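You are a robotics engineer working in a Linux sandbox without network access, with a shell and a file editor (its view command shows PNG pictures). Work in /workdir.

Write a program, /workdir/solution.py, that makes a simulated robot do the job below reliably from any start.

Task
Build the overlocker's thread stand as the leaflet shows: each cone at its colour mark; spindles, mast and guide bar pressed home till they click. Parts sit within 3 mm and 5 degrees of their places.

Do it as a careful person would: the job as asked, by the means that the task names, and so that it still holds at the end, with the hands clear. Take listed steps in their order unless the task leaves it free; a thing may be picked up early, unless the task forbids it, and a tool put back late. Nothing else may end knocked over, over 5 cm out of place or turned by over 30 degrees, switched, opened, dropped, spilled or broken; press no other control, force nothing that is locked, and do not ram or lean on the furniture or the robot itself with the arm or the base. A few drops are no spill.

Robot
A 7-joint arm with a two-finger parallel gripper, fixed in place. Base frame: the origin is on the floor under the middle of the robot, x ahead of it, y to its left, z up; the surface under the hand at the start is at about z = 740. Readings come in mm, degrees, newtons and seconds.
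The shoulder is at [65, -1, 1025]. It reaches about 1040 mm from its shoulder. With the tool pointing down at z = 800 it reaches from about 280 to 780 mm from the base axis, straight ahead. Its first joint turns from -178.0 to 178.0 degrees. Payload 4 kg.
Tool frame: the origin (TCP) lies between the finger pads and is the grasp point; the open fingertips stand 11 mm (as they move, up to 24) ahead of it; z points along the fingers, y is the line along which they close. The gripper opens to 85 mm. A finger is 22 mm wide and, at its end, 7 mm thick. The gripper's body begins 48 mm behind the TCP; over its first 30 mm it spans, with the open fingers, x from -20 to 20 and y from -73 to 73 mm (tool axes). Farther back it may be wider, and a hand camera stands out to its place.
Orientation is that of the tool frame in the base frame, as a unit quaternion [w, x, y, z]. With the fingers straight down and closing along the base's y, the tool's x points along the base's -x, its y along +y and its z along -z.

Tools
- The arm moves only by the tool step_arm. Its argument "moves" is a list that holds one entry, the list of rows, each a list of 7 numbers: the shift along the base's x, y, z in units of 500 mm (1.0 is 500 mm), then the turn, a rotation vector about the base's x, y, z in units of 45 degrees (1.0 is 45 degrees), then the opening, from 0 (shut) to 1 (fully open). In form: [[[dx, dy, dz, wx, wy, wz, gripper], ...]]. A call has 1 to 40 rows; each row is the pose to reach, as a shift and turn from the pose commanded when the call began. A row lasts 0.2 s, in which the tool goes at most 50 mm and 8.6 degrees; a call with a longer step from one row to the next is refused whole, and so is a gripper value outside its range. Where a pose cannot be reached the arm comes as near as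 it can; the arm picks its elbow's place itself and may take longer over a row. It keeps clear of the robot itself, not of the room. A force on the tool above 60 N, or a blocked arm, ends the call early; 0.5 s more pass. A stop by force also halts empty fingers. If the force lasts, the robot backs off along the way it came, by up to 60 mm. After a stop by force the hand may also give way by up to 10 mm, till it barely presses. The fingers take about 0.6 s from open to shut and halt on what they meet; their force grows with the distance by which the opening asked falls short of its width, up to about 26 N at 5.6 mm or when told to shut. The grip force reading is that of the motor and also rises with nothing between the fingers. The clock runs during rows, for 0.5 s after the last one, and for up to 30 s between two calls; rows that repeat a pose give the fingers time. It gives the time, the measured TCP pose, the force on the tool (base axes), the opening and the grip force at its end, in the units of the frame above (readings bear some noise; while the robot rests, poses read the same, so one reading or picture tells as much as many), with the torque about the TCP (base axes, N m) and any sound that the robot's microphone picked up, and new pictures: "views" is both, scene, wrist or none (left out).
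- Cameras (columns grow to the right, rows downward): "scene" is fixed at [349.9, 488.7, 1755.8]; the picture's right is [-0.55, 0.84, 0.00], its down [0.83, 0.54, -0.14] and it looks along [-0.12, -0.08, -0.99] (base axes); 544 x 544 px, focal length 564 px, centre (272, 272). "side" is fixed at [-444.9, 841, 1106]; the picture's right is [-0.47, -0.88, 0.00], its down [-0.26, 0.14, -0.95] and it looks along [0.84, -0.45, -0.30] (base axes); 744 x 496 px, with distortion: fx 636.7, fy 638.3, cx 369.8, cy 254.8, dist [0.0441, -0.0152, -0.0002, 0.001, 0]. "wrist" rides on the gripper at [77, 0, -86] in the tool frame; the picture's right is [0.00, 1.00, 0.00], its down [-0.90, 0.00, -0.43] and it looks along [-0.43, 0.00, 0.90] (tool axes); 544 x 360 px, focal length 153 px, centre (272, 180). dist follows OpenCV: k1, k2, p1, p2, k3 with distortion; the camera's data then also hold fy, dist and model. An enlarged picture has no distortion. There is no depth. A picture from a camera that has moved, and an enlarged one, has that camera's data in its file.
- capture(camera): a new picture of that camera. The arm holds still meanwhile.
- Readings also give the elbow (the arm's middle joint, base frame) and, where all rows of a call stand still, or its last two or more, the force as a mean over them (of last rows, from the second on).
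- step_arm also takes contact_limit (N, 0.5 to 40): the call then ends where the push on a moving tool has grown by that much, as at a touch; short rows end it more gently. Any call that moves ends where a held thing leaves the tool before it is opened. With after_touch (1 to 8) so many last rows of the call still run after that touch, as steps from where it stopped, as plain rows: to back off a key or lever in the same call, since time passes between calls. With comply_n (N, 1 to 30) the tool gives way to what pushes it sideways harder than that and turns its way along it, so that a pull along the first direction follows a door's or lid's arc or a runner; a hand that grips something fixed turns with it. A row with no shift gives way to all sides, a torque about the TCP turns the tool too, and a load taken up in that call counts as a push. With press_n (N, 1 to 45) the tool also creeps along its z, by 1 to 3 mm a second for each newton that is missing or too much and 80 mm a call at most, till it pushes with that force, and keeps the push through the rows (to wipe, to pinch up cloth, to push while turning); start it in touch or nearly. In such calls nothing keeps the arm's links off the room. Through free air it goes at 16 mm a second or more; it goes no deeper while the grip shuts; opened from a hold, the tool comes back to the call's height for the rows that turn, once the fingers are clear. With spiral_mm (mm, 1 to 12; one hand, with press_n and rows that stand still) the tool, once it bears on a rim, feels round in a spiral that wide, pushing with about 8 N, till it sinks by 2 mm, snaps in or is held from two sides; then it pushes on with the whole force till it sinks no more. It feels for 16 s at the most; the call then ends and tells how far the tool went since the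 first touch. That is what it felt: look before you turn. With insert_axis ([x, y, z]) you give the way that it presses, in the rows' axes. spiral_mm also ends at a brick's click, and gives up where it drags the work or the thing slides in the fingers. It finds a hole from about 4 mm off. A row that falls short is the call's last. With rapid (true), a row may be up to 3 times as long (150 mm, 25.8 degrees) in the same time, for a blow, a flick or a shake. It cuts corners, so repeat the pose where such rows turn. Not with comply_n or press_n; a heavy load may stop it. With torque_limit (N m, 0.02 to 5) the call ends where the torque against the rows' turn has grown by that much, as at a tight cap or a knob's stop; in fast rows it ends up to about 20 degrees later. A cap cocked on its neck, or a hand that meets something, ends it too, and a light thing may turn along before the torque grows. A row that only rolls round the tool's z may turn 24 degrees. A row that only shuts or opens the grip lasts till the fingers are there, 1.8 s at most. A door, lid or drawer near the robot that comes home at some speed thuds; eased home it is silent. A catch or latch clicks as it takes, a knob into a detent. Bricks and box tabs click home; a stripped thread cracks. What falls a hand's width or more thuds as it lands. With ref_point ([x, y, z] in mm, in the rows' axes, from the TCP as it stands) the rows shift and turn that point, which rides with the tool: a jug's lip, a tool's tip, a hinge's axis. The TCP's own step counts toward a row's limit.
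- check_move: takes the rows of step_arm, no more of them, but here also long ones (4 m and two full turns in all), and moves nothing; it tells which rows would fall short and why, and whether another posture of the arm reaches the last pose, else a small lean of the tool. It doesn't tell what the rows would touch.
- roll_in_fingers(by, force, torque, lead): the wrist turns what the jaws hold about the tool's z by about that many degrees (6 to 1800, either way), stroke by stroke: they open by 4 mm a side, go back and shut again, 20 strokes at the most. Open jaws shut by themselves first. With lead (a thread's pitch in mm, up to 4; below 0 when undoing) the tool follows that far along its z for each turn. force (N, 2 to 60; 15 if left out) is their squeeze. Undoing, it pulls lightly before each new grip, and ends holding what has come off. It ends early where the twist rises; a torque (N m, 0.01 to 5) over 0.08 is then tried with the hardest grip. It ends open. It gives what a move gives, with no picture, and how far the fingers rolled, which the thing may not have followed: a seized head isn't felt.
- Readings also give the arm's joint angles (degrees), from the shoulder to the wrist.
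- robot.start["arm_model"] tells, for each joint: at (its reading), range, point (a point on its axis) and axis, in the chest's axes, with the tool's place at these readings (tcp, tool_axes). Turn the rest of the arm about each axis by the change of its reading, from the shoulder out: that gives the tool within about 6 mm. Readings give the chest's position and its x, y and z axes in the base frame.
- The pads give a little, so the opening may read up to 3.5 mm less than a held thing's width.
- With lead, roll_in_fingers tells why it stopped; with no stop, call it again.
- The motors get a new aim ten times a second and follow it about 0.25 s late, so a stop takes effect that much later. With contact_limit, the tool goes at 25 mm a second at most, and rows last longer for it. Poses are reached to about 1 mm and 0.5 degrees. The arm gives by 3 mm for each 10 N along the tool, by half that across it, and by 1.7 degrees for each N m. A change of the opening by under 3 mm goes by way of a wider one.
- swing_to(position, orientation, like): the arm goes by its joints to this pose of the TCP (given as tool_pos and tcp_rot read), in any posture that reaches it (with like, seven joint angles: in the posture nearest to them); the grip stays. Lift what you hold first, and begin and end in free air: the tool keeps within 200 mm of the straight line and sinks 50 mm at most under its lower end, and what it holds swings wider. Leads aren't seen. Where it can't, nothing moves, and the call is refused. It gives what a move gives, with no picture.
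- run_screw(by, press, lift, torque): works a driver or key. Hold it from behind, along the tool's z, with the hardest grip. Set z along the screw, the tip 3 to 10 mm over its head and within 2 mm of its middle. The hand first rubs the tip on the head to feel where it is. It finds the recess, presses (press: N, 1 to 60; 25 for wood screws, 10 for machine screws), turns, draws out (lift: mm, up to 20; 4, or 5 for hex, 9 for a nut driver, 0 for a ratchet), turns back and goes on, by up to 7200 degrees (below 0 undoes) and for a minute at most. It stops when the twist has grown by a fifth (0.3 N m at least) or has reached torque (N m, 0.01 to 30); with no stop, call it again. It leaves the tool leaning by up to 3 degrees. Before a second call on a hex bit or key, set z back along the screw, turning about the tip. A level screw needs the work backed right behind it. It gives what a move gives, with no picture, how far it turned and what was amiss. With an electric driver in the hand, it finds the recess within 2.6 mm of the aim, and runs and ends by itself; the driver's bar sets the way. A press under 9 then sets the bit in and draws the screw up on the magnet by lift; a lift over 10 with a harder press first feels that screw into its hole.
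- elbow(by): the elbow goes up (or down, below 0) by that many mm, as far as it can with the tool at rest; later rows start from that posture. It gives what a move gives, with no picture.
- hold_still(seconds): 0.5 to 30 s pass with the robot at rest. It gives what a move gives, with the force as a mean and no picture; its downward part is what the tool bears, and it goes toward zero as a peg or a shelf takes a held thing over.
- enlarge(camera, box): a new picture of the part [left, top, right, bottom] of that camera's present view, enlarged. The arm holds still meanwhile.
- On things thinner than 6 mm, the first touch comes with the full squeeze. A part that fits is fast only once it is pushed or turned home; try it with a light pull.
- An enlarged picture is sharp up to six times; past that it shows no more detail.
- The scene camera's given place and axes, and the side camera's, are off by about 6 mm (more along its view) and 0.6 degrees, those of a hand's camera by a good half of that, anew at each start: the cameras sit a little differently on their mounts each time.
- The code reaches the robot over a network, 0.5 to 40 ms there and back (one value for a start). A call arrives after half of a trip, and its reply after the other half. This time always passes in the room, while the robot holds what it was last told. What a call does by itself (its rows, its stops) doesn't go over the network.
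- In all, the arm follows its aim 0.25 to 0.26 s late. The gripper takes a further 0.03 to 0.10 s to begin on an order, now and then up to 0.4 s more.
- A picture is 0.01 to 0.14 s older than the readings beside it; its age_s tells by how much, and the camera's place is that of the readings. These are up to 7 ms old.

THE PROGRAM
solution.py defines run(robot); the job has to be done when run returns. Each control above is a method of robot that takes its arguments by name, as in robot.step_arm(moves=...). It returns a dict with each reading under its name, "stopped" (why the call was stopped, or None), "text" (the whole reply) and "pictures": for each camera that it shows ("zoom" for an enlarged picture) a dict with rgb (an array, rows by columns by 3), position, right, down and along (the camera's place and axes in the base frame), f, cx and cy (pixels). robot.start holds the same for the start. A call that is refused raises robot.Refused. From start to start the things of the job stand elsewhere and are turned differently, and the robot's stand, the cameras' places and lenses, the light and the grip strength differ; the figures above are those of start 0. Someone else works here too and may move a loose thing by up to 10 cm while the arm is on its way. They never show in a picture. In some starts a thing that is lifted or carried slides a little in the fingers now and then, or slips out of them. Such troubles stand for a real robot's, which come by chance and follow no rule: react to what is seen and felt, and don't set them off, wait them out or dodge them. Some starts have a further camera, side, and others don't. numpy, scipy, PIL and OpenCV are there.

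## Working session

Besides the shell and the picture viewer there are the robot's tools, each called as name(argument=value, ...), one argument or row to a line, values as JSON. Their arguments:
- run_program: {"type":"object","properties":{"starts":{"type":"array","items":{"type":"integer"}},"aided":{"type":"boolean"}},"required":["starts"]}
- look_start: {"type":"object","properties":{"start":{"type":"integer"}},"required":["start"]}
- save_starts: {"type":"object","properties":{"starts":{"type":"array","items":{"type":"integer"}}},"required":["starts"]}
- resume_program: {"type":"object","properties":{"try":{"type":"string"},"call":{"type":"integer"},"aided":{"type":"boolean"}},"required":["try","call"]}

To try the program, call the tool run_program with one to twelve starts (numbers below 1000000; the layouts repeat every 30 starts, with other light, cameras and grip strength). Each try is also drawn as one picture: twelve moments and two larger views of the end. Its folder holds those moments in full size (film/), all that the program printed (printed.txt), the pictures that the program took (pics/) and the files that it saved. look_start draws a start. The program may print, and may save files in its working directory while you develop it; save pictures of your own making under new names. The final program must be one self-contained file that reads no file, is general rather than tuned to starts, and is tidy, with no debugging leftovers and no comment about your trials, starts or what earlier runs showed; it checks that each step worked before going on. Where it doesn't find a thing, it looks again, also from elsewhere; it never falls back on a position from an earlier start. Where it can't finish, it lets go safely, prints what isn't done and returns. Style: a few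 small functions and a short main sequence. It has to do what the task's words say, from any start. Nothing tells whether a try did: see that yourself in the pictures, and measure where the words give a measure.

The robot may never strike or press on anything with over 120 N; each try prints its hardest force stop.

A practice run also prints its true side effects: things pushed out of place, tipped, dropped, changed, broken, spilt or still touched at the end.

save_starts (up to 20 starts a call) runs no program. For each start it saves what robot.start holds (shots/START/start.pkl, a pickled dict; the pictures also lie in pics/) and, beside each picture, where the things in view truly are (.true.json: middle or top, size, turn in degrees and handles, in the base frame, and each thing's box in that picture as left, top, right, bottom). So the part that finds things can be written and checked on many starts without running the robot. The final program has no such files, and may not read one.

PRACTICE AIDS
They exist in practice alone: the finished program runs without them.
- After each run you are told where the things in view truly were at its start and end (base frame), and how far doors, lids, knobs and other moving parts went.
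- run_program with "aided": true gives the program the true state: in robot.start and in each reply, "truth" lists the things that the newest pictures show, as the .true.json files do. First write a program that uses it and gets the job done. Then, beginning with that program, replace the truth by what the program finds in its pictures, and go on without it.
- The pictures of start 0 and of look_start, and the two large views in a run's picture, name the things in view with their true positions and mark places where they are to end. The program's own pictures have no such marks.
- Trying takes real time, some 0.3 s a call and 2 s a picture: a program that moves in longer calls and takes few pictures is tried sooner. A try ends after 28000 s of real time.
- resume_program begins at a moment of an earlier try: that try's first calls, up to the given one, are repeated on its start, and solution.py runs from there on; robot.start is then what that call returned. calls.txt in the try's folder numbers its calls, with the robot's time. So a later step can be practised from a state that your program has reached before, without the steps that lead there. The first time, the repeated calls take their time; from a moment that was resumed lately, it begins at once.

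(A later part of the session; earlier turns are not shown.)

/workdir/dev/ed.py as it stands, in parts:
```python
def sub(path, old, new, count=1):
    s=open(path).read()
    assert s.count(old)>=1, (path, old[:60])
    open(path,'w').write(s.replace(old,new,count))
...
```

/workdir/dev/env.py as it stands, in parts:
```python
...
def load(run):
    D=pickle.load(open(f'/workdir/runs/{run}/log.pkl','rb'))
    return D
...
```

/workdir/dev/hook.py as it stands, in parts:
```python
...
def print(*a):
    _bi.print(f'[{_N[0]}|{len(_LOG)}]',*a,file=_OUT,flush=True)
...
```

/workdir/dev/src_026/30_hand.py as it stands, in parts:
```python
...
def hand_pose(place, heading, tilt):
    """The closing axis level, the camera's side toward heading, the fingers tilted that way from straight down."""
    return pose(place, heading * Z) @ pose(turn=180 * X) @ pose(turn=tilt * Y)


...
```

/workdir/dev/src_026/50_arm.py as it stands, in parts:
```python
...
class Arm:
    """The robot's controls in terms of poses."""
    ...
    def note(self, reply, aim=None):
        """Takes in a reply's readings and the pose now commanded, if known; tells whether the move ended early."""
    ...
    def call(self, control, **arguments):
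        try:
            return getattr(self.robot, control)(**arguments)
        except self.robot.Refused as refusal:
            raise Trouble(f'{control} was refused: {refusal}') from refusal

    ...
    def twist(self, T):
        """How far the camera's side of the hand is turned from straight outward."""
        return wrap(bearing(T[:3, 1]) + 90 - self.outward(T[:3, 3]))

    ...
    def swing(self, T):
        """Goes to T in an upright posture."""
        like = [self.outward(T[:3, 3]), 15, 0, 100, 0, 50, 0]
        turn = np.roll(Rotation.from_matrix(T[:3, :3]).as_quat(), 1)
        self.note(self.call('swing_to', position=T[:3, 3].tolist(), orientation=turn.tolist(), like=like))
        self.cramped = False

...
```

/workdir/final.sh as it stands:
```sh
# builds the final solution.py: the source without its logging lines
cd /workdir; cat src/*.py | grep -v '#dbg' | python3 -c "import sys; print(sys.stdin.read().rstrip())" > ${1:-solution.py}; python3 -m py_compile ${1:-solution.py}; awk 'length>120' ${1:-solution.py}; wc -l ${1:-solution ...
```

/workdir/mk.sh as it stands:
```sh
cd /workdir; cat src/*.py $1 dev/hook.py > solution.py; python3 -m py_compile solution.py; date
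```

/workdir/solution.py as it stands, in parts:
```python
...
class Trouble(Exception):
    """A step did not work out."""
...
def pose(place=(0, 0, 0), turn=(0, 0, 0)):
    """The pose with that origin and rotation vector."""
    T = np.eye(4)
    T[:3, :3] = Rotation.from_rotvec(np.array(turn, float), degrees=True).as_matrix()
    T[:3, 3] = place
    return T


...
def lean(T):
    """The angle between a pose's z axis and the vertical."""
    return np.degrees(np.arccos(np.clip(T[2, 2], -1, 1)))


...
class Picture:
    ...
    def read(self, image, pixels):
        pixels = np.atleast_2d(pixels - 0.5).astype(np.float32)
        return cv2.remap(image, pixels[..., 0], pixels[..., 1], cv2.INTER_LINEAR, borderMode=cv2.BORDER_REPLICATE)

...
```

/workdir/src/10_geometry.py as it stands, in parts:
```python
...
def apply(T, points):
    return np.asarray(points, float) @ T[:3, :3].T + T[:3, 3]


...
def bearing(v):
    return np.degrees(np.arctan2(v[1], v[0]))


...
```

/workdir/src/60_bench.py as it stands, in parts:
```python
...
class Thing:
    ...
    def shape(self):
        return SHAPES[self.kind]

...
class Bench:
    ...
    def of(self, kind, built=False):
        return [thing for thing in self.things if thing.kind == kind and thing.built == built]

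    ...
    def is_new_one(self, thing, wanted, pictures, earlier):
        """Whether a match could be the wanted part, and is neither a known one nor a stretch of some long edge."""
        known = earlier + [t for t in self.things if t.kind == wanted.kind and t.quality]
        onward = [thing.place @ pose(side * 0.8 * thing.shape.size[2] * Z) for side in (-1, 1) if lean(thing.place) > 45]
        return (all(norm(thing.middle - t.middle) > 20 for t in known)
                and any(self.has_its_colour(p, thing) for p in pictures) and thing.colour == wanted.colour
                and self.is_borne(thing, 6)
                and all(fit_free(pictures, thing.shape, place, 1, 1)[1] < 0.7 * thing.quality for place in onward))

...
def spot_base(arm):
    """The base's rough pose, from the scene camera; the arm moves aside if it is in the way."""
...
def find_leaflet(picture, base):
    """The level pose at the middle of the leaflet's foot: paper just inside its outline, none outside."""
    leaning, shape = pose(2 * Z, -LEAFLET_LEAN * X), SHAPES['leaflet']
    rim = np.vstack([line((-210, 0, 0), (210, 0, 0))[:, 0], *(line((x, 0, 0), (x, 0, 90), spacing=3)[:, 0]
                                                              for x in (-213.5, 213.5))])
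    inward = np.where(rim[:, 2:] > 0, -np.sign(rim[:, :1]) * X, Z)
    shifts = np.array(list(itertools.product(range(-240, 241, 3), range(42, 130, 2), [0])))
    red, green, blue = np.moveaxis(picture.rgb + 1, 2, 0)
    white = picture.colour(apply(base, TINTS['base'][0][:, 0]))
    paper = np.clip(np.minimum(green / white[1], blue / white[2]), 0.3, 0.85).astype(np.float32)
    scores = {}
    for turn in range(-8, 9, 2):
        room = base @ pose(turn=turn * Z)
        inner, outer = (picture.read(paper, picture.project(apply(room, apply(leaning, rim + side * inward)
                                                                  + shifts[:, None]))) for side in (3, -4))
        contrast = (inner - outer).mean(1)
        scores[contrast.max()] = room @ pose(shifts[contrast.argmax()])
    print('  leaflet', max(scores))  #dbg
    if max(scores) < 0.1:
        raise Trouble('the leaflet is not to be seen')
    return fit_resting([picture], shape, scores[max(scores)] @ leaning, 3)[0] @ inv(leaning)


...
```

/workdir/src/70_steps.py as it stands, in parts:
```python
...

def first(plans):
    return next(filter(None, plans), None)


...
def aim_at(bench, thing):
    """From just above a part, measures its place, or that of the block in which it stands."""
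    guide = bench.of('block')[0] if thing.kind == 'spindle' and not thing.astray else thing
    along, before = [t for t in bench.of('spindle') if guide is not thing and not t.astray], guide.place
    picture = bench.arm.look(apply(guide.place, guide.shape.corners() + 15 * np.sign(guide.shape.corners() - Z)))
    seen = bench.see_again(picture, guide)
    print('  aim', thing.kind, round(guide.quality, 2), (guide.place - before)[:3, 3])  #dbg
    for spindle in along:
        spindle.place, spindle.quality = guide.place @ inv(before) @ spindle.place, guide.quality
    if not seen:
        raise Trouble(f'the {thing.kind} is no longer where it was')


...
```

```bash
cd /workdir && grep -B9 -A16 '^\[186|39\] TROUBLE' runs/029_start44/out.txt | cut -c1-230; echo; grep -B6 -A12 '^\[381|83\] TROUBLE' runs/029_start33/out.txt | cut -c1-200;  grep -B6 -A26 '^\[398|87\] TROUBLE' runs/029_start41/out.txt | grep -v 'suspects \[\]' | cut -c1-200; tail -22 runs/029_start41/out.txt | cut -c1-150
```

```text
[162|34]   base [ 1.05 -2.68] 0.97 0.64
[163|34]   joints [62.1, 48.7, -8.4, 64.8, 0.0, 53.1, 24.9] turn 45
[164|35]   hold [-0.48 -1.25  0.24] [ 0.14 -0.9   0.02] 0.93 0.93 52.6 
[166|36]   base [-0.81  0.11] 1.0 0.1
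[170|36]   down [-123.48   -0.24   23.63] [-0.2  0.7  1.2]
[174|37]   seat [ 0.36  0.09 -0.43] 0.4 0.89
[174|37] STEP ('pad', -50, None) ad ad ad ad ba bl co1 co0 co2 co3 ma pa pa pa
[174|37]   pick pad [-184.56 -161.34    4.  ] tilt 15 twist 0 w 54 14 room 16
[178|39]   aim pad 0.98 [-0.08  0.42  0.  ]
[186|39] TROUBLE the fingers are empty
[186|39]   recover 0.0 [-182.8  -165.28   25.98] None
[188|39] STEP ('pad', -50, None) ad ad ad ad ba bl co1 co0 co2 co3 ma pa pa? pa
[190|40]   suspects [(array([-154., -118.,    8.]), 4, 0.88), (array([-56., -47.,  28.]), 74, 0.43)]
[196|43]   examine [-154.08 -115.9     4.34] 0.6 52 0.98 True
[196|43]    resting 0.97 1.0 [-154.05 -115.87    4.  ] 0.6
[196|43]   pick pad [-154.05 -115.87    4.  ] tilt 15 twist 0 w 54 14 room 15
[200|45]   aim pad 0.98 [-0.03 -0.01  0.  ]
[208|45]   gripped 53.5 [-0.4  0.4 -0.1] 35.7 [65.5, 49.3, -17.9, 93.6, 31.0, 26.6, -25.4]
[211|46]   base [0.92 1.12] 0.93 0.73
[212|46]   joints [47.5, 48.0, -27.4, 71.9, 22.3, 50.3, 0.2] turn 30
[213|47]   hold [ 0.22 -0.65  0.28] [-0.08 -0.87 -0.04] 0.91 0.91 53.5 
[215|48]   base [-0.96 -0.27] 0.91 0.19
[217|48]   down [-50.84   0.41  23.5 ] [ 0.6  0.4 -0.1]
[221|49]   seat [-0.92  0.31 -0.35] 0.3 0.86
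[221|49] STEP ('pad', 50, None) ad ad ad ad ba bl co1 co0 co2 co3 ma pa pa
[221|49]   pick pad [-306.39 -165.29    4.  ] tilt 15 twist 0 w 54 14 room 16

[369|80]   hold [-0.56 -1.18  0.01] [-0.61 -0.02 -0.18] 0.95 0.95 38.2 
[371|81]   base [-1.3   0.12] 1.0 0.21
[375|81]   down [123.43   0.4   31.55] [-0.6 -0.8  0.7]
[379|82]   seat [-0.15  0.22 -0.36] 0.1 0.87
[379|82] STEP ('cone', 50, 2) ba bl co1 co0 co2 co3 ma
[379|82]   pick cone [-220.6   -16.09   54.  ] tilt 15 twist 0 w 44 14 room 33
[381|83] TROUBLE the cone is no longer where it was
[381|83]   recover 57.8 [-216.19  -19.82  163.44] None
[383|83] STEP ('cone', 50, 2) ba bl co1 co0 co2 co3 ma
[383|83]   pick cone [-222.17  -15.6    54.  ] tilt 15 twist 0 w 44 14 room 35
[387|85]   aim cone 0.75 [-0.03  0.27  0.  ]
[394|85]   gripped 42.9 [-0.2  0.   0. ] 35.4 [33.5, 49.7, -1.1, 74.3, 1.7, 41.2, -1.2]
[397|86]   base [ 1.43 -0.57] 0.94 0.71
[398|86]   joints [21.3, 28.7, 12.2, 91.6, -2.0, 46.0, -14.1] turn 0
[399|87]   hold [ 1.19 -0.39 -0.95] [-0.19  0.33 -0.06] 0.84 0.84 42.9 
[401|88]   base [-1.16 -0.32] 0.96 0.13
[405|88]   down [50.2   1.17 33.14] [ 0.  -0.8  0.1]
[409|89]   seat [0.8  2.64 1.76] 1.1 0.84
[409|89] STEP ('cone', 124, 3) ba bl co1 co0 co3 ma
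[385|85]   seat [ 0.73 -0.13  2.03] 0.2 0.84
[385|85] STEP ('cone', -124, 0) ba bl co1 co0 co2 ma
[385|85]   pick cone [250.24 -66.54  54.  ] tilt 15 twist 0 w 44 14 room 66
[389|87]   aim cone 0.83 [-0.1  -0.21  0.  ]
[396|87]   gripped 43.8 [-0.4  0.3  0. ] 28.9 [41.3, 34.4, -0.8, 108.8, 0.6, 22.1, -0.2]
[398|87]      !! step_arm heard: thud / stopped in row 19: the held thing left the tool; the commanded pose is now the measured one
[398|87] TROUBLE the fingers are empty
[398|87]   recover 0.0 [-125.48 -104.78  251.22] stopped in row 19: the held thing left the tool; the commanded pose is now the measured one
[400|87]    truth after cone [('ead cone', array([ -48., -127.,   23.]), 94), ('ead cone', array([-300.,    3.,   54.]), 0), ('ead cone', array([-264.,   84.,   54.]), 0), ('ead cone', array([125.,  -
[400|87] STEP ('cone', -124, 0) ba bl co1 co2 co0? ma
[402|88]   suspects [(array([ -48., -128.,   23.]), 94, 0.83)]
[408|91]   examine [ -48.38 -127.43   22.79] 94.9 -20 0.68 True
[408|91]    resting 0.64 0.99 [ -48.41 -127.39   22.79] 0.9
[408|91]   STRAIGHTEN [46.3, 33.1, -33.8, 116.0, 34.2, 24.5, -13.5]
[410|91]   pick cone [ -48.41 -127.39   22.79] tilt -20 twist -141 w 44 14 room 11
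[414|93]   aim cone 0.74 [-1.33 -0.08  0.  ]
[419|93]   gripped 45.3 [ 0.4  0.  -0.3] 28.7 [83.0, 43.5, 25.1, 108.7, -66.5, 35.2, -73.0]
[422|94]   base [0. 0.] 0.0 0.02
[423|94]   joints [141.1, 82.3, 81.7, 109.5, 32.0, -12.9, -114.2] turn 0
[424|95]   hold [ 2.04 -0.73 -1.83] [ 0.14 -0.31  0.3 ] 0.8 0.8 45.3 
[426|96]   base [0. 0.] 0.0 0.0
[430|96]   down [-124.66   -0.19   33.24] [-0.2 -0.1  1. ]
[434|97]   seat [-1.35 -1.49  1.22] 1.4 0.78
[434|97] STEP ('cone', -50, 1) ba bl co1 co2 ma
[434|97]   STRAIGHTEN [141.0, 82.1, 80.7, 109.2, 26.8, -12.1, -109.1]
[436|97]   pick cone [-300.35    3.32   54.  ] tilt 20 twist 0 w 44 14 room 26
[440|99]   aim cone 0.9 [0.06 0.25 0.  ]
[448|99]   gripped 44.1 [-0.1  0.  -0.2] 28.6 [89.6, 63.4, 8.2, 45.0, -9.1, 52.1, 4.3]
[451|100]   base [-0.03 -0.2 ] 0.9 0.64
[452|100]   joints [82.5, 37.1, 17.4, 79.3, -9.5, 45.4, -5.1] turn 15
[453|101]   hold [-0.47 -0.41  0.87] [0.15 1.19 0.04] 0.9 0.9 44.1 
[455|102]   base [ 0.   -0.33] 1.0 0.08
[459|102]   down [-49.87  -0.74  31.85] [0.1 0.9 1. ]
[807|158] STEP ('bar', 0, None) ba? bl
[809|159]   suspects [(array([  30., -175.,   10.]), 4, 0.88), (array([ -44., -177.,    9.]), 7, 0.54), (array([ 105., -175.,   28.]), 6, 0.54)]
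[813|161]   STRAIGHTEN [49.2, 29.8, -32.9, 92.9, 14.5, 66.1, -40.9]
[817|162]   examine [  30.15 -175.13    9.83] 4.6 -89 0.8 True
[817|162]    resting 0.77 1.0 [  30.2  -175.17   10.  ] 1.0
[817|162]   examine [  65.9  -174.17    9.76] 11.7 -94 0.42 False
[817|162]    resting 0.34 1.0 [  65.56 -174.26   10.  ] 5.1
[817|162]   pick bar [  30.2  -175.17   10.  ] tilt 10 twist -26 w 32 14 room 39
[821|164]   aim bar 0.89 [-0.47 -0.03  0.  ]
[829|164]   gripped 32.0 [-1.  -0.2  0.9] 28.5 [76.5, 36.9, 2.4, 116.0, 11.5, 18.7, -39.6]
[832|165]   base [ 0.03 -0.17] 0.92 0.52
[833|165]   joints [68.8, 37.1, 0.9, 50.9, 3.7, 82.8, -24.1] turn 0
[834|166]   hold [-0.7  -0.45  0.08] [0.16 0.34 0.06] 0.84 0.84 32.0 
[836|167]   base [-0.09 -0.18] 0.88 0.12
[840|167]      !! step_arm heard: snap
[840|167]   down [ -0.44  -0.65 251.82] [-0.5 -4.  -1. ]
[845|168]   seat [ 0.43 -0.96  0.24] 0.3 0.76
[846|169]   seat [-0.69  0.62  1.48] 0.1 0.77
[847|170]   seat [-1.2   0.18 -0.58] 1.2 0.66
[848|171]   seat [ 1.03 -0.16  0.36] 0.2 0.79
[849|172]   seat [-0.26 -0.09  0.45] 0.4 0.85
[849|172] The thread stand is built.
```

View /workdir/runs/029_start38/film.png

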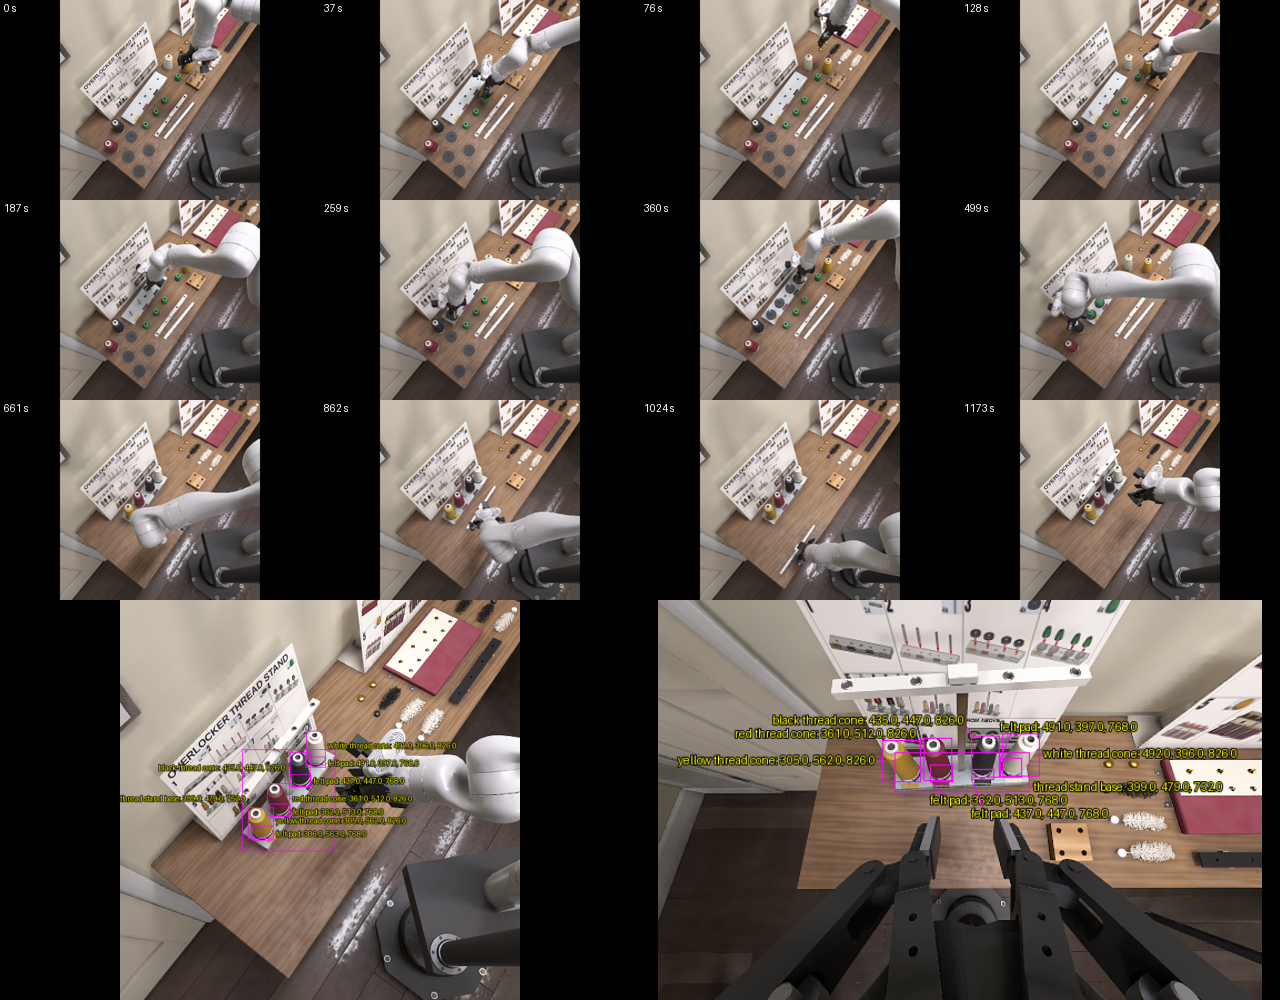

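```bash
cd /workdir && grep -l 'blocked' runs/*/out.txt; grep -H 'blocked' runs/*/out.txt | cut -c1-200; head -12 runs/028_start39/calls.txt | cut -c1-400; ls runs/028_start39 runs/028_start39/film; python3 - <<'E'
import pickle,glob,numpy as np
for f in sorted(glob.glob('shots/*/start.pkl'),key=lambda f:int(f.split('/')[1])):
    s=pickle.load(open(f,'rb'));print(f.split('/')[1],s['tool_pos'],s['joint angles'])
s=pickle.load(open('runs/028_start39/log.pkl','rb'))['start'];print(s['tool_pos'],s['joint angles'],[j for j in s['arm_model']['range']])
E
```

```text
runs/019_start7/out.txt
runs/028_start39/out.txt
runs/019_start7/out.txt:[20|7]      !! step_arm stopped in row 2: the arm was blocked (arm near the robot's body); the commanded pose is now the measured one
runs/019_start7/out.txt:[20|7]   recover 85.2 [-258.74 -255.02  254.15] stopped in row 2: the arm was blocked (arm near the robot's body); the commanded pose is now the measured one
runs/028_start39/out.txt:[2|0]      !! swing_to stopped: the arm was blocked (arm near the robot's body); the commanded pose is now the measured one
1 0.0 s capture
2 4.7 s swing_to
3 5.6 s step_arm
4 11.4 s step_arm
5 11.4 s enlarge
6 13.4 s step_arm
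7 13.4 s enlarge
8 17.2 s step_arm
9 17.2 s enlarge
10 23.6 s step_arm
11 23.6 s enlarge
12 29.2 s step_arm
runs/028_start39:
calls.txt
film
film.png
log.pkl
out.txt
pics
printed.txt
solution.py

runs/028_start39/film:
00_0s.png
01_17s.png
02_56s.png
03_87s.png
04_113s.png
05_143s.png
06_315s.png
07_455s.png
08_602s.png
09_854s.png
10_1234s.png
11_1449s.png
0 [110.0, 446.7, 990.0] [80.6, 22.1, -4.1, 89.6, 1.7, 68.4, 95.0]
1 [422.3, 182.1, 1070.8] [1.7, 16.0, -33.2, 85.9, 8.8, 80.7, 144.6]
2 [478.8, 257.4, 1063.0] [17.8, 27.1, -23.3, 70.3, 10.4, 84.6, 140.3]
3 [450.5, -92.0, 1033.1] [16.4, 15.3, 38.9, 94.1, -9.9, 74.1, -155.7]
4 [511.0, -185.4, 1000.2] [2.5, 29.6, 40.8, 81.8, -19.4, 75.8, -140.6]
5 [444.6, 131.5, 1025.0] [-20.9, 24.1, -57.3, 91.9, 20.8, 75.4, 140.5]
6 [407.8, 107.3, 1093.1] [-39.0, 25.5, -83.9, 88.6, 25.3, 88.6, 135.2]
7 [-5.7, 376.3, 1079.9] [96.9, 9.9, -3.4, 89.3, 0.6, 80.8, 79.7]
8 [483.3, 248.7, 1002.9] [16.9, 28.5, -21.7, 79.0, 10.6, 74.5, 140.9]
9 [483.3, 248.3, 987.0] [12.8, 30.4, -28.6, 80.8, 14.7, 72.5, 137.5]
10 [456.1, 58.2, 1082.9] [-34.4, 22.2, -62.5, 84.4, 19.7, 85.2, 152.1]
11 [60.5, 455.9, 990.0] [88.0, 22.8, -2.5, 88.3, 1.0, 68.8, 89.3]
12 [432.6, 155.7, 1026.9] [-5.2, 18.2, -37.3, 92.4, 11.4, 73.3, 146.0]
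13 [550.5, 10.3, 995.7] [-35.4, 47.8, -77.0, 79.1, 46.3, 87.9, 142.1]
14 [204.7, 412.0, 989.1] [67.5, 20.4, -4.2, 92.2, 1.7, 67.3, 107.9]
15 [220.5, 403.7, 1069.7] [67.7, 17.1, -0.6, 81.7, 0.2, 81.2, 111.7]
16 [429.0, 165.2, 1080.4] [0.8, 15.3, -30.9, 84.6, 7.9, 82.2, 148.2]
17 [341.2, 308.3, 1074.6] [45.3, 14.8, -2.9, 84.0, 0.8, 81.3, 131.8]
18 [457.3, -50.4, 1061.2] [120.0, -44.4, 79.7, 90.7, 43.9, 96.6, 142.1]
19 [199.2, 414.2, 1077.0] [71.0, 17.3, -0.4, 80.0, 0.1, 82.7, 108.6]
[-46.7, 457.4, 1035.3] [94.0, 23.6, -13.7, 79.4, 5.5, 77.6, 72.2] [[-175.0, 175.0], [-126.0, 126.0], [-175.0, 175.0], [2.0, 145.0], [-175.0, 175.0], [-117.0, 117.0], [-175.0, 175.0]]
```

```bash
cd /workdir && cat > dev/e9.py <<'E'
def run(robot):
    arm=Arm(robot);base=spot_base(arm);T=hand_pose(apply(base,(0,-200,280)),bearing(base[:3,1]),20)
    print('start',arm.reply['tool_pos'],arm.reply['joint angles'],'goal',T[:3,3],arm.twist(T))
    arm.swing(T);print(arm.reply['text']);print(arm.reply['joint angles'])
    arm.swing(T);print(arm.reply['text']);print(arm.reply['joint angles'])
E
sh mk.sh dev/e9.py
```

```text
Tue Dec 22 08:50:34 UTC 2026
```

run_program(
  starts=[39],
  aided=true,
)

```text
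start 39: the program ran to its end; ended at 11 s after 3 calls; force stops 0; side effects: none; picture: runs/030_start39/film.png
truly, at the start (base frame, mm): thread stand base middle [318.0, 547.0, 752.0], turned -44.0 degrees; felt pad middle [-20.0, 607.0, 744.0], turned 151.0 degrees; cone adapter middle [192.0, 543.0, 757.0], turned -47.0 degrees; yellow thread cone middle [456.0, 327.0, 794.0], turned -41.0 degrees; felt pad middle [26.0, 524.0, 744.0], turned 58.0 degrees; cone adapter middle [221.0, 484.0, 757.0], turned 125.0 degrees; red thread cone middle [216.0, 766.0, 794.0], turned -147.0 degrees; felt pad middle [51.0, 672.0, 744.0], turned 138.0 degrees; cone adapter middle [295.0, 453.0, 757.0], turned 143.0 degrees; black thread cone middle [135.0, 704.0, 794.0], turned -92.0 degrees; felt pad middle [107.0, 622.0, 744.0], turned 135.0 degrees; cone adapter middle [332.0, 376.0, 757.0], turned -92.0 degrees; white thread cone middle [497.0, 393.0, 794.0], turned 118.0 degrees; spindle middle [344.0, 258.0, 781.0], turned 135.0 degrees; spindle middle [378.0, 292.0, 781.0], turned 135.0 degrees; spindle middle [378.0, 224.0, 781.0], turned 135.0 degrees
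truly, at the end (base frame, mm): thread stand base middle [318.0, 547.0, 752.0], turned -44.0 degrees; felt pad middle [-20.0, 607.0, 744.0], turned 151.0 degrees; cone adapter middle [192.0, 543.0, 757.0], turned -47.0 degrees; yellow thread cone middle [456.0, 327.0, 794.0], turned -41.0 degrees; felt pad middle [26.0, 524.0, 744.0], turned 58.0 degrees; cone adapter middle [221.0, 484.0, 757.0], turned 125.0 degrees; red thread cone middle [216.0, 766.0, 794.0], turned -147.0 degrees; felt pad middle [51.0, 672.0, 744.0], turned 138.0 degrees; cone adapter middle [295.0, 453.0, 757.0], turned 143.0 degrees; black thread cone middle [135.0, 704.0, 794.0], turned -92.0 degrees; felt pad middle [107.0, 622.0, 744.0], turned 135.0 degrees; cone adapter middle [332.0, 376.0, 757.0], turned -92.0 degrees; white thread cone middle [497.0, 393.0, 794.0], turned 118.0 degrees; spindle middle [344.0, 258.0, 781.0], turned 135.0 degrees; spindle middle [378.0, 292.0, 781.0], turned 135.0 degrees; spindle middle [378.0, 224.0, 781.0], turned 135.0 degrees
```

```bash
cd /workdir && cut -c1-400 runs/030_start39/out.txt | grep -v '^truth'; cat runs/030_start39/calls.txt; grep -B3 -A3 blocked runs/019_start7/out.txt | cut -c1-200
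```

```text
[1|0] start [-46.7, 457.4, 1035.3] [94.0, 23.6, -13.7, 79.4, 5.5, 77.6, 72.2] goal [ 183.95  403.02 1020.  ] -26.659052471753057
[2|0]      !! swing_to stopped: the arm was blocked (arm near the robot's body); the commanded pose is now the measured one
[2|0] clock: 4.4
tool_pos: [-36.1, 451.3, 1033.4]
tcp_rot: [0.011, 0.022, 1.0, -0.007]
wrist_force: [1.0, 0.1, 1.0]
moment: [0.0, -0.03, -0.04]
grip_width: 85.0
grasp_force: 0.1
joint angles: [94.0, 23.3, -13.0, 80.1, 6.2, 78.3, 70.1]
elbow: [52.8, 165.2, 1413.9]
chest position: [-0.1, -0.0, 1024.7]
chest axes: [[1.0, 0.0, 0.0], [0.0, 1.0, 0.0], [0.0, 0.0, 1.0]]
stops so far: 1
stopped: the arm was blocked (arm near the robot's body); the commanded pose is now the measured one
[2|0] [94.0, 23.3, -13.0, 80.1, 6.2, 78.3, 70.1]
[3|0] clock: 10.6
tool_pos: [183.7, 403.1, 1020.0]
tcp_rot: [-0.066, 0.906, 0.387, 0.16]
wrist_force: [-0.5, 0.6, 0.8]
moment: [0.03, 0.04, 0.0]
grip_width: 85.0
grasp_force: 0.1
joint angles: [95.5, 6.1, 16.0, 109.0, 12.5, 49.2, -40.4]
elbow: [61.4, 45.1, 1442.2]
chest position: [-0.1, -0.0, 1024.7]
chest axes: [[1.0, 0.0, 0.0], [0.0, 1.0, 0.0], [0.0, 0.0, 1.0]]
stops so far: 1
[3|0] [95.5, 6.1, 16.0, 109.0, 12.5, 49.2, -40.4]
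1 0.1 s capture
2 4.4 s swing_to
3 10.6 s swing_to
[13|5]   leaflet 0.3440301
[15|6]   STRAIGHTEN [95.2, 52.4, 35.0, 43.4, -17.4, 72.1, -29.0]
[20|7]      !! step_arm stopped in row 2: the arm was blocked (arm near the robot's body); the commanded pose is now the measured one
[20|7] TROUBLE the arm was stopped on its way
[20|7]   recover 85.2 [-258.74 -255.02  254.15] stopped in row 2: the arm was blocked (arm near the robot's body); the commanded pose is now the measured one
[32|12]   pick spindle [ 255.56 -184.46   41.  ] tilt 15 twist 0 w 10 14 room 13
[36|14]   aim spindle 0.76 [-0.44  0.51  0.  ]
[44|14]   gripped 9.9 [ 1.2 -0.8  0.1] 26.4 [41.6, 35.5, 14.7, 112.0, -25.6, 20.2, 23.9]
```

```bash
cd /workdir/dev && python3 - <<'E'
from ed import *
p='/workdir/src/50_arm.py'
sub(p,'''        self.note(self.call('swing_to', position=T[:3, 3].tolist(), orientation=turn.tolist(), like=like))
''','''        if self.note(self.call('swing_to', position=T[:3, 3].tolist(), orientation=turn.tolist(), like=like)):
            raise Trouble('the arm was stopped in its swing')
''')
p='/workdir/src/70_steps.py'
sub(p,"guide = bench.of('block')[0] if thing.kind == 'spindle' and not thing.astray else thing",
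      "guide = (thing.kind == 'spindle' and not thing.astray and first(bench.of('block'))) or thing")
sub(p,'''def first(plans):
    return next(filter(None, plans), None)''','''def first(options):
    return next(filter(None, options), None)''')
p='/workdir/src/60_bench.py'
sub(p,'''        onward = [thing.place @ pose(side * 0.8 * thing.shape.size[2] * Z) for side in (-1, 1) if lean(thing.place) > 45]
''','''        step = 0.8 * thing.shape.size[2] * Z
        onward = [thing.place @ pose(side * step) for side in (-1, 1) if lean(thing.place) > 45]
''')
E
cd ..; sh final.sh; python3 -m pyflakes solution.py 2>&1 | head; grep -n '#' solution.py | grep -v '^.*# -----' | cut -c1-150; grep -n 'print(' solution.py; cp -r src dev/src_031
```

```text
1583 solution.py
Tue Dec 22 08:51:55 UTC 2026
python3.13: No module named pyflakes
75:# An edge is a row of (point, tangent, normal of one face, normal of the other face).
537:# How each kind is laid out: (the lean of its axis, the level of its clearest edges, the turns to try).
547:# The leans in which a part may come to rest after a fall, the steadiest first.
550:# Where a kind's colour is read, and the range of (brightness, red over green, blue over green) it lies in.
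563:VIEW = 190, 160     # half the size of the table's patch that one scan covers
573:    astray: bool = False    # found again after a mishap; it may rest on other things
619:        self.failed = []        # tool poses of grasps that did not work out
620:        self.untouched = []     # pictures of the table from before the work began
651:    # ---- moving
703:    # ---- looking
718:        rank = 85 if lying and thing.kind == 'spindle' else 50    # its flanks mirror the table
764:            if len(filled) + sum(t.kind == 'spindle' for t in self.things) > 4:    # one may lie across a hole
805:    # ---- searching
953:    # ---- the base
1073:    grips: tuple        # (the fingertips' height over the part's foot, its width there), the best first
1074:    depth: float        # how far up the finger pads the grip's middle lies
1075:    entry: float        # the foot's height over the table where it first meets what takes it
1076:    seat: float         # the foot's height when the part is home
1089:# A squat part that is let go with a slight lean rights itself.
1099:    at: np.ndarray      # the tool's pose in the frame of the part as it was seen
1100:    hold: np.ndarray    # the part's pose in the tool frame, turned as it is to be built in
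1102:    play: float         # by how much the open fingers are wider than the part
1302:    if thing.kind == 'mast' and abs(arm.width - (24 - grasp.width)) < 2:    # it lies on its other face
1455:        arm.call('hold_still', seconds=2)    # it comes to rest between the fingers instead of rolling off
1578:        print('The thread stand is built.')
1580:        print(f'Stopped: {trouble}. Not done:', ', '.join(kind for kind, *_ in left) or 'the last check')
```

```bash
cd /workdir && python3 - <<'E'
import ast,collections,re
src=open('solution.py').read();tree=ast.parse(src)
names=collections.Counter(re.findall(r'[A-Za-z_]\w*',src))
print('defined once only:',[n.name for n in ast.walk(tree) if isinstance(n,(ast.FunctionDef,ast.ClassDef)) and names[n.name]<2])
print('unused globals:',[t.id for n in tree.body if isinstance(n,ast.Assign) for x in n.targets for t in ast.walk(x) if isinstance(t,ast.Name) and names[t.id]<2])
# locals that are assigned but never read
for f in ast.walk(tree):
    if isinstance(f,ast.FunctionDef):
        st={n.id for n in ast.walk(f) if isinstance(n,ast.Name) and isinstance(n.ctx,ast.Store)};ld={n.id for n in ast.walk(f) if isinstance(n,ast.Name) and isinstance(n.ctx,ast.Load)}
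        if st-ld-{'_'}: print(f.name,st-ld-{'_'})
print(sorted([(f.end_lineno-f.lineno+1,f.name) for f in ast.walk(tree) if isinstance(f,ast.FunctionDef)])[-8:])
E
tail -62 solution.py
```

```text
defined once only: ['run']
unused globals: []
find_leaflet {'red'}
[(23, 'measure_hold'), (26, 'seat'), (28, 'propose'), (28, 'set_up'), (30, 'pick'), (34, 'find'), (35, 'insert'), (36, 'fit')]
        bench.things.append(thing)
    elif arm.opening == 0:
        arm.grip(arm.width + 8)
    arm.follow([raised(arm.aim, max(0, bench.safe_height() - arm.aim[2, 3]))], step=15)
    arm.grip(85)


# ---------------------------------------------------------------- the job

STEPS = [(kind, slot, mark if kind == 'cone' else None) for kind in ('spindle', 'pad', 'adapter', 'cone')
         for mark, slot in enumerate(HOLES)] + [('mast', 0, None), ('bar', 0, None)]


def persist(action, tries, remedy=None):
    """Does something; after a mishap, applies the remedy and tries again."""
    for attempt in range(tries):
        try:
            if attempt and remedy:
                remedy()
            return action()
        except Trouble as trouble:
            if attempt == tries - 1 or isinstance(trouble, Lost):
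                raise


def survey(bench):
    bench.untouched = [bench.scan(spot) for spot in bench.survey_spots()]


def in_order(bench, steps):
    """The leaflet's order; of the cones the nearest goes first, so that none is carried over another."""
    way = {t.colour: norm(t.middle - apply(bench.base.place, -100 * Y)) for t in bench.of('cone')}
    return sorted(steps, key=lambda step: (list(HANDLING).index(step[0]), way.get(step[2], 0)))


def inspect(bench):
    """From well clear of the stand, looks whether the cones, and the bar on its mast, are still in place."""
    doubted = bench.of('cone', built=True) + bench.of('bar', built=True)
    for turn in (0, 40, -40):
        if doubted:
            bench.go_look(bench.base.middle + 120 * Z, 330, turn, (45, 40, 50, 35))
            doubted = [t for t in doubted if not is_seen_in_place(bench, t)]
    if doubted:
        raise Trouble('not seen in place: ' + ', '.join(t.kind for t in doubted))


def run(robot):
    arm, bench, left = Arm(robot), None, list(STEPS)
    try:
        bench = persist(lambda: set_up(arm), 3)
        persist(lambda: survey(bench), 3, lambda: recover(bench))
        left = in_order(bench, left)
        while left:
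            persist(lambda: build_in(bench, *left[0]), 8, lambda: recover(bench))
            left.pop(0)
        persist(lambda: inspect(bench), 2, lambda: recover(bench))
        print('The thread stand is built.')
    except Trouble as trouble:
        print(f'Stopped: {trouble}. Not done:', ', '.join(kind for kind, *_ in left) or 'the last check')
        if bench:
            with contextlib.suppress(Trouble):
                persist(lambda: recover(bench), 3)
```

```bash
cd /workdir && sed -i 's/    red, green, blue = np.moveaxis/    _, green, blue = np.moveaxis/' src/60_bench.py && sh final.sh && rm -rf dev/src_031 && cp -r src dev/src_031 && md5sum solution.py
```

```text
1583 solution.py
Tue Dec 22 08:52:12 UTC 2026
411cdaeb818c788d2ad11356c1054fea  solution.py
```

run_program(
  starts=[20,21,22,23],
)

```text
start 20: the program ran to its end; ended at 958 s after 406 calls; force stops 0; side effects: ts adapter3 on the floor; picture: runs/031_start20/film.png
truly, at the start (base frame, mm): thread stand base middle [350.0, 512.0, 752.0], turned -45.0 degrees; felt pad middle [12.0, 608.0, 744.0], turned -32.0 degrees; cone adapter middle [224.0, 507.0, 757.0], turned 143.0 degrees; yellow thread cone middle [465.0, 311.0, 794.0], turned 109.0 degrees; felt pad middle [358.0, 359.0, 744.0], turned 65.0 degrees; cone adapter middle [162.0, 582.0, 757.0], turned 24.0 degrees; red thread cone middle [135.0, 719.0, 794.0], turned 64.0 degrees; felt pad middle [100.0, 644.0, 744.0], turned 134.0 degrees; cone adapter middle [315.0, 426.0, 757.0], turned 129.0 degrees; black thread cone middle [199.0, 667.0, 794.0], turned 132.0 degrees; felt pad middle [40.0, 517.0, 744.0], turned 31.0 degrees; cone adapter middle [319.0, 237.0, 757.0], turned 78.0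 degrees; white thread cone middle [520.0, 370.0, 794.0], turned 135.0 degrees; spindle middle [380.0, 223.0, 781.0], turned 135.0 degrees; spindle middle [414.0, 257.0, 781.0], turned 135.0 degrees; spindle middle [414.0, 189.0, 781.0], turned 135.0 degrees
truly, at the end (base frame, mm): thread stand base middle [350.0, 512.0, 752.0], turned -45.0 degrees; felt pad middle [316.0, 547.0, 768.0], turned -127.0 degrees; cone adapter middle [315.0, 548.0, 789.0], turned 116.0 degrees; yellow thread cone middle [465.0, 311.0, 794.0], turned 109.0 degrees; felt pad middle [439.0, 425.0, 768.0], turned 60.0 degrees; cone adapter middle [263.0, 600.0, 789.0], turned -12.0 degrees; red thread cone middle [135.0, 719.0, 794.0], turned 64.0 degrees; felt pad middle [263.0, 600.0, 768.0], turned 137.0 degrees; cone adapter middle [385.0, 476.0, 789.0], turned 115.0 degrees; black thread cone middle [199.0, 667.0, 794.0], turned 132.0 degrees; felt pad middle [386.0, 477.0, 768.0], turned -2.0 degrees; cone adapter middle [526.0, 189.0, 16.0], turned 54.0 degrees; white thread cone middle [520.0, 370.0, 794.0], turned 135.0 degrees; spindle middle [263.0, 600.0, 789.0], turned 145.0 degrees; spindle middle [315.0, 547.0, 789.0], turned 144.0 degrees; spindle middle [386.0, 477.0, 789.0], turned 152.0 degrees
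Stopped: no loose adapter is to be seen. Not done: adapter, cone, cone, cone, cone, mast, bar

start 21: the program ran to its end; ended at 579 s after 244 calls; force stops 0; side effects: none; picture: runs/031_start21/film.png
truly, at the start (base frame, mm): thread stand base middle [430.0, 575.0, 752.0], turned -45.0 degrees; felt pad middle [307.0, 874.0, 744.0], turned -95.0 degrees; cone adapter middle [270.0, 607.0, 757.0], turned 122.0 degrees; yellow thread cone middle [582.0, 318.0, 794.0], turned 97.0 degrees; felt pad middle [98.0, 603.0, 744.0], turned 15.0 degrees; cone adapter middle [457.0, 391.0, 757.0], turned 54.0 degrees; red thread cone middle [207.0, 765.0, 794.0], turned -157.0 degrees; felt pad middle [190.0, 640.0, 744.0], turned 35.0 degrees; cone adapter middle [403.0, 471.0, 757.0], turned 119.0 degrees; black thread cone middle [271.0, 717.0, 794.0], turned 126.0 degrees; felt pad middle [322.0, 541.0, 744.0], turned 68.0 degrees; cone adapter middle [675.0, 395.0, 757.0], turned -35.0 degrees; white thread cone middle [567.0, 416.0, 794.0], turned 142.0 degrees; spindle middle [450.0, 293.0, 781.0], turned 135.0 degrees; spindle middle [484.0, 327.0, 781.0], turned 135.0 degrees; spindle middle [484.0, 260.0, 781.0], turned 135.0 degrees
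truly, at the end (base frame, mm): thread stand base middle [430.0, 575.0, 752.0], turned -45.0 degrees; felt pad middle [307.0, 874.0, 744.0], turned -95.0 degrees; cone adapter middle [270.0, 607.0, 757.0], turned 122.0 degrees; yellow thread cone middle [582.0, 318.0, 794.0], turned 97.0 degrees; felt pad middle [465.0, 539.0, 768.0], turned -43.0 degrees; cone adapter middle [457.0, 391.0, 757.0], turned 54.0 degrees; red thread cone middle [207.0, 765.0, 794.0], turned -157.0 degrees; felt pad middle [395.0, 610.0, 768.0], turned 33.0 degrees; cone adapter middle [403.0, 471.0, 757.0], turned 119.0 degrees; black thread cone middle [271.0, 717.0, 794.0], turned 126.0 degrees; felt pad middle [342.0, 664.0, 768.0], turned 93.0 degrees; cone adapter middle [675.0, 395.0, 757.0], turned -35.0 degrees; white thread cone middle [567.0, 416.0, 794.0], turned 142.0 degrees; spindle middle [343.0, 664.0, 789.0], turned 143.0 degrees; spindle middle [395.0, 611.0, 789.0], turned 142.0 degrees; spindle middle [466.0, 540.0, 789.0], turned 149.0 degrees
Stopped: the hand has no room to take the pad. Not done: pad, adapter, adapter, adapter, adapter, cone, cone, cone, cone, mast, bar

start 22: the program ran to its end; ended at 5 s after 6 calls; force stops 0; side effects: none; picture: runs/031_start22/film.png
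truly, at the start (base frame, mm): thread stand base middle [387.0, 554.0, 752.0], turned -44.0 degrees; felt pad middle [36.0, 631.0, 744.0], turned 40.0 degrees; cone adapter middle [341.0, 456.0, 757.0], turned 79.0 degrees; yellow thread cone middle [521.0, 332.0, 794.0], turned 134.0 degrees; felt pad middle [103.0, 559.0, 744.0], turned -125.0 degrees; cone adapter middle [303.0, 511.0, 757.0], turned -109.0 degrees; red thread cone middle [233.0, 784.0, 794.0], turned 53.0 degrees; felt pad middle [107.0, 700.0, 744.0], turned 128.0 degrees; cone adapter middle [364.0, 287.0, 757.0], turned -128.0 degrees; black thread cone middle [218.0, 685.0, 794.0], turned 154.0 degrees; felt pad middle [152.0, 627.0, 744.0], turned 116.0 degrees; cone adapter middle [223.0, 569.0, 757.0], turned 155.0 degrees; white thread cone middle [671.0, 394.0, 794.0], turned -176.0 degrees; spindle middle [415.0, 258.0, 781.0], turned 135.0 degrees; spindle middle [449.0, 292.0, 781.0], turned 135.0 degrees; spindle middle [449.0, 224.0, 781.0], turned 135.0 degrees
truly, at the end (base frame, mm): thread stand base middle [387.0, 554.0, 752.0], turned -44.0 degrees; felt pad middle [36.0, 631.0, 744.0], turned 40.0 degrees; cone adapter middle [341.0, 456.0, 757.0], turned 79.0 degrees; yellow thread cone middle [521.0, 332.0, 794.0], turned 134.0 degrees; felt pad middle [103.0, 559.0, 744.0], turned -125.0 degrees; cone adapter middle [303.0, 511.0, 757.0], turned -109.0 degrees; red thread cone middle [233.0, 784.0, 794.0], turned 53.0 degrees; felt pad middle [107.0, 700.0, 744.0], turned 128.0 degrees; cone adapter middle [364.0, 287.0, 757.0], turned -128.0 degrees; black thread cone middle [218.0, 685.0, 794.0], turned 154.0 degrees; felt pad middle [152.0, 627.0, 744.0],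 turned 116.0 degrees; cone adapter middle [223.0, 569.0, 757.0], turned 155.0 degrees; white thread cone middle [671.0, 394.0, 794.0], turned -176.0 degrees; spindle middle [415.0, 258.0, 781.0], turned 135.0 degrees; spindle middle [449.0, 292.0, 781.0], turned 135.0 degrees; spindle middle [449.0, 224.0, 781.0], turned 135.0 degrees
Stopped: swing_to was refused: it found no way there; nothing moved. Not done: spindle, spindle, spindle, spindle, pad, pad, pad, pad, adapter, adapter, adapter, adapter, cone, cone, cone, cone, mast, bar

start 23: the program ran to its end; ended at 822 s after 551 calls; force stops 0; side effects: none; picture: runs/031_start23/film.png
truly, at the start (base frame, mm): thread stand base middle [453.0, 494.0, 752.0], turned -41.0 degrees; felt pad middle [107.0, 564.0, 744.0], turned 110.0 degrees; cone adapter middle [291.0, 507.0, 757.0], turned 133.0 degrees; yellow thread cone middle [610.0, 251.0, 794.0], turned 137.0 degrees; felt pad middle [138.0, 477.0, 744.0], turned -39.0 degrees; cone adapter middle [340.0, 434.0, 757.0], turned 152.0 degrees; red thread cone middle [225.0, 717.0, 794.0], turned 106.0 degrees; felt pad middle [151.0, 653.0, 744.0], turned -56.0 degrees; cone adapter middle [396.0, 400.0, 757.0], turned 155.0 degrees; black thread cone middle [312.0, 646.0, 794.0], turned 144.0 degrees; felt pad middle [213.0, 580.0, 744.0], turned 165.0 degrees; cone adapter middle [477.0, 332.0, 757.0], turned -89.0 degrees; white thread cone middle [656.0, 358.0, 794.0], turned 63.0 degrees; spindle middle [450.0, 223.0, 781.0], turned 135.0 degrees; spindle middle [484.0, 257.0, 781.0], turned 135.0 degrees; spindle middle [484.0, 189.0, 781.0], turned 135.0 degrees
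truly, at the end (base frame, mm): thread stand base middle [453.0, 494.0, 752.0], turned -41.0 degrees; felt pad middle [491.0, 461.0, 768.0], turned 59.0 degrees; cone adapter middle [360.0, 576.0, 789.0], turned 118.0 degrees; yellow thread cone middle [358.0, 575.0, 826.0], turned 161.0 degrees; felt pad middle [547.0, 411.0, 768.0], turned 36.0 degrees; cone adapter middle [545.0, 412.0, 789.0], turned 160.0 degrees; red thread cone middle [416.0, 525.0, 826.0], turned 92.0 degrees; felt pad middle [416.0, 526.0, 768.0], turned -75.0 degrees; cone adapter middle [491.0, 460.0, 789.0], turned -175.0 degrees; black thread cone middle [490.0, 459.0, 826.0], turned 124.0 degrees; felt pad middle [361.0, 577.0, 768.0], turned -176.0 degrees; cone adapter middle [416.0, 527.0, 789.0], turned -79.0 degrees; white thread cone middle [545.0, 412.0, 826.0], turned 96.0 degrees; spindle middle [491.0, 461.0, 789.0], turned 154.0 degrees; spindle middle [360.0, 576.0, 789.0], turned 153.0 degrees; spindle middle [546.0, 412.0, 789.0], turned 175.0 degrees
The thread stand is built.
```

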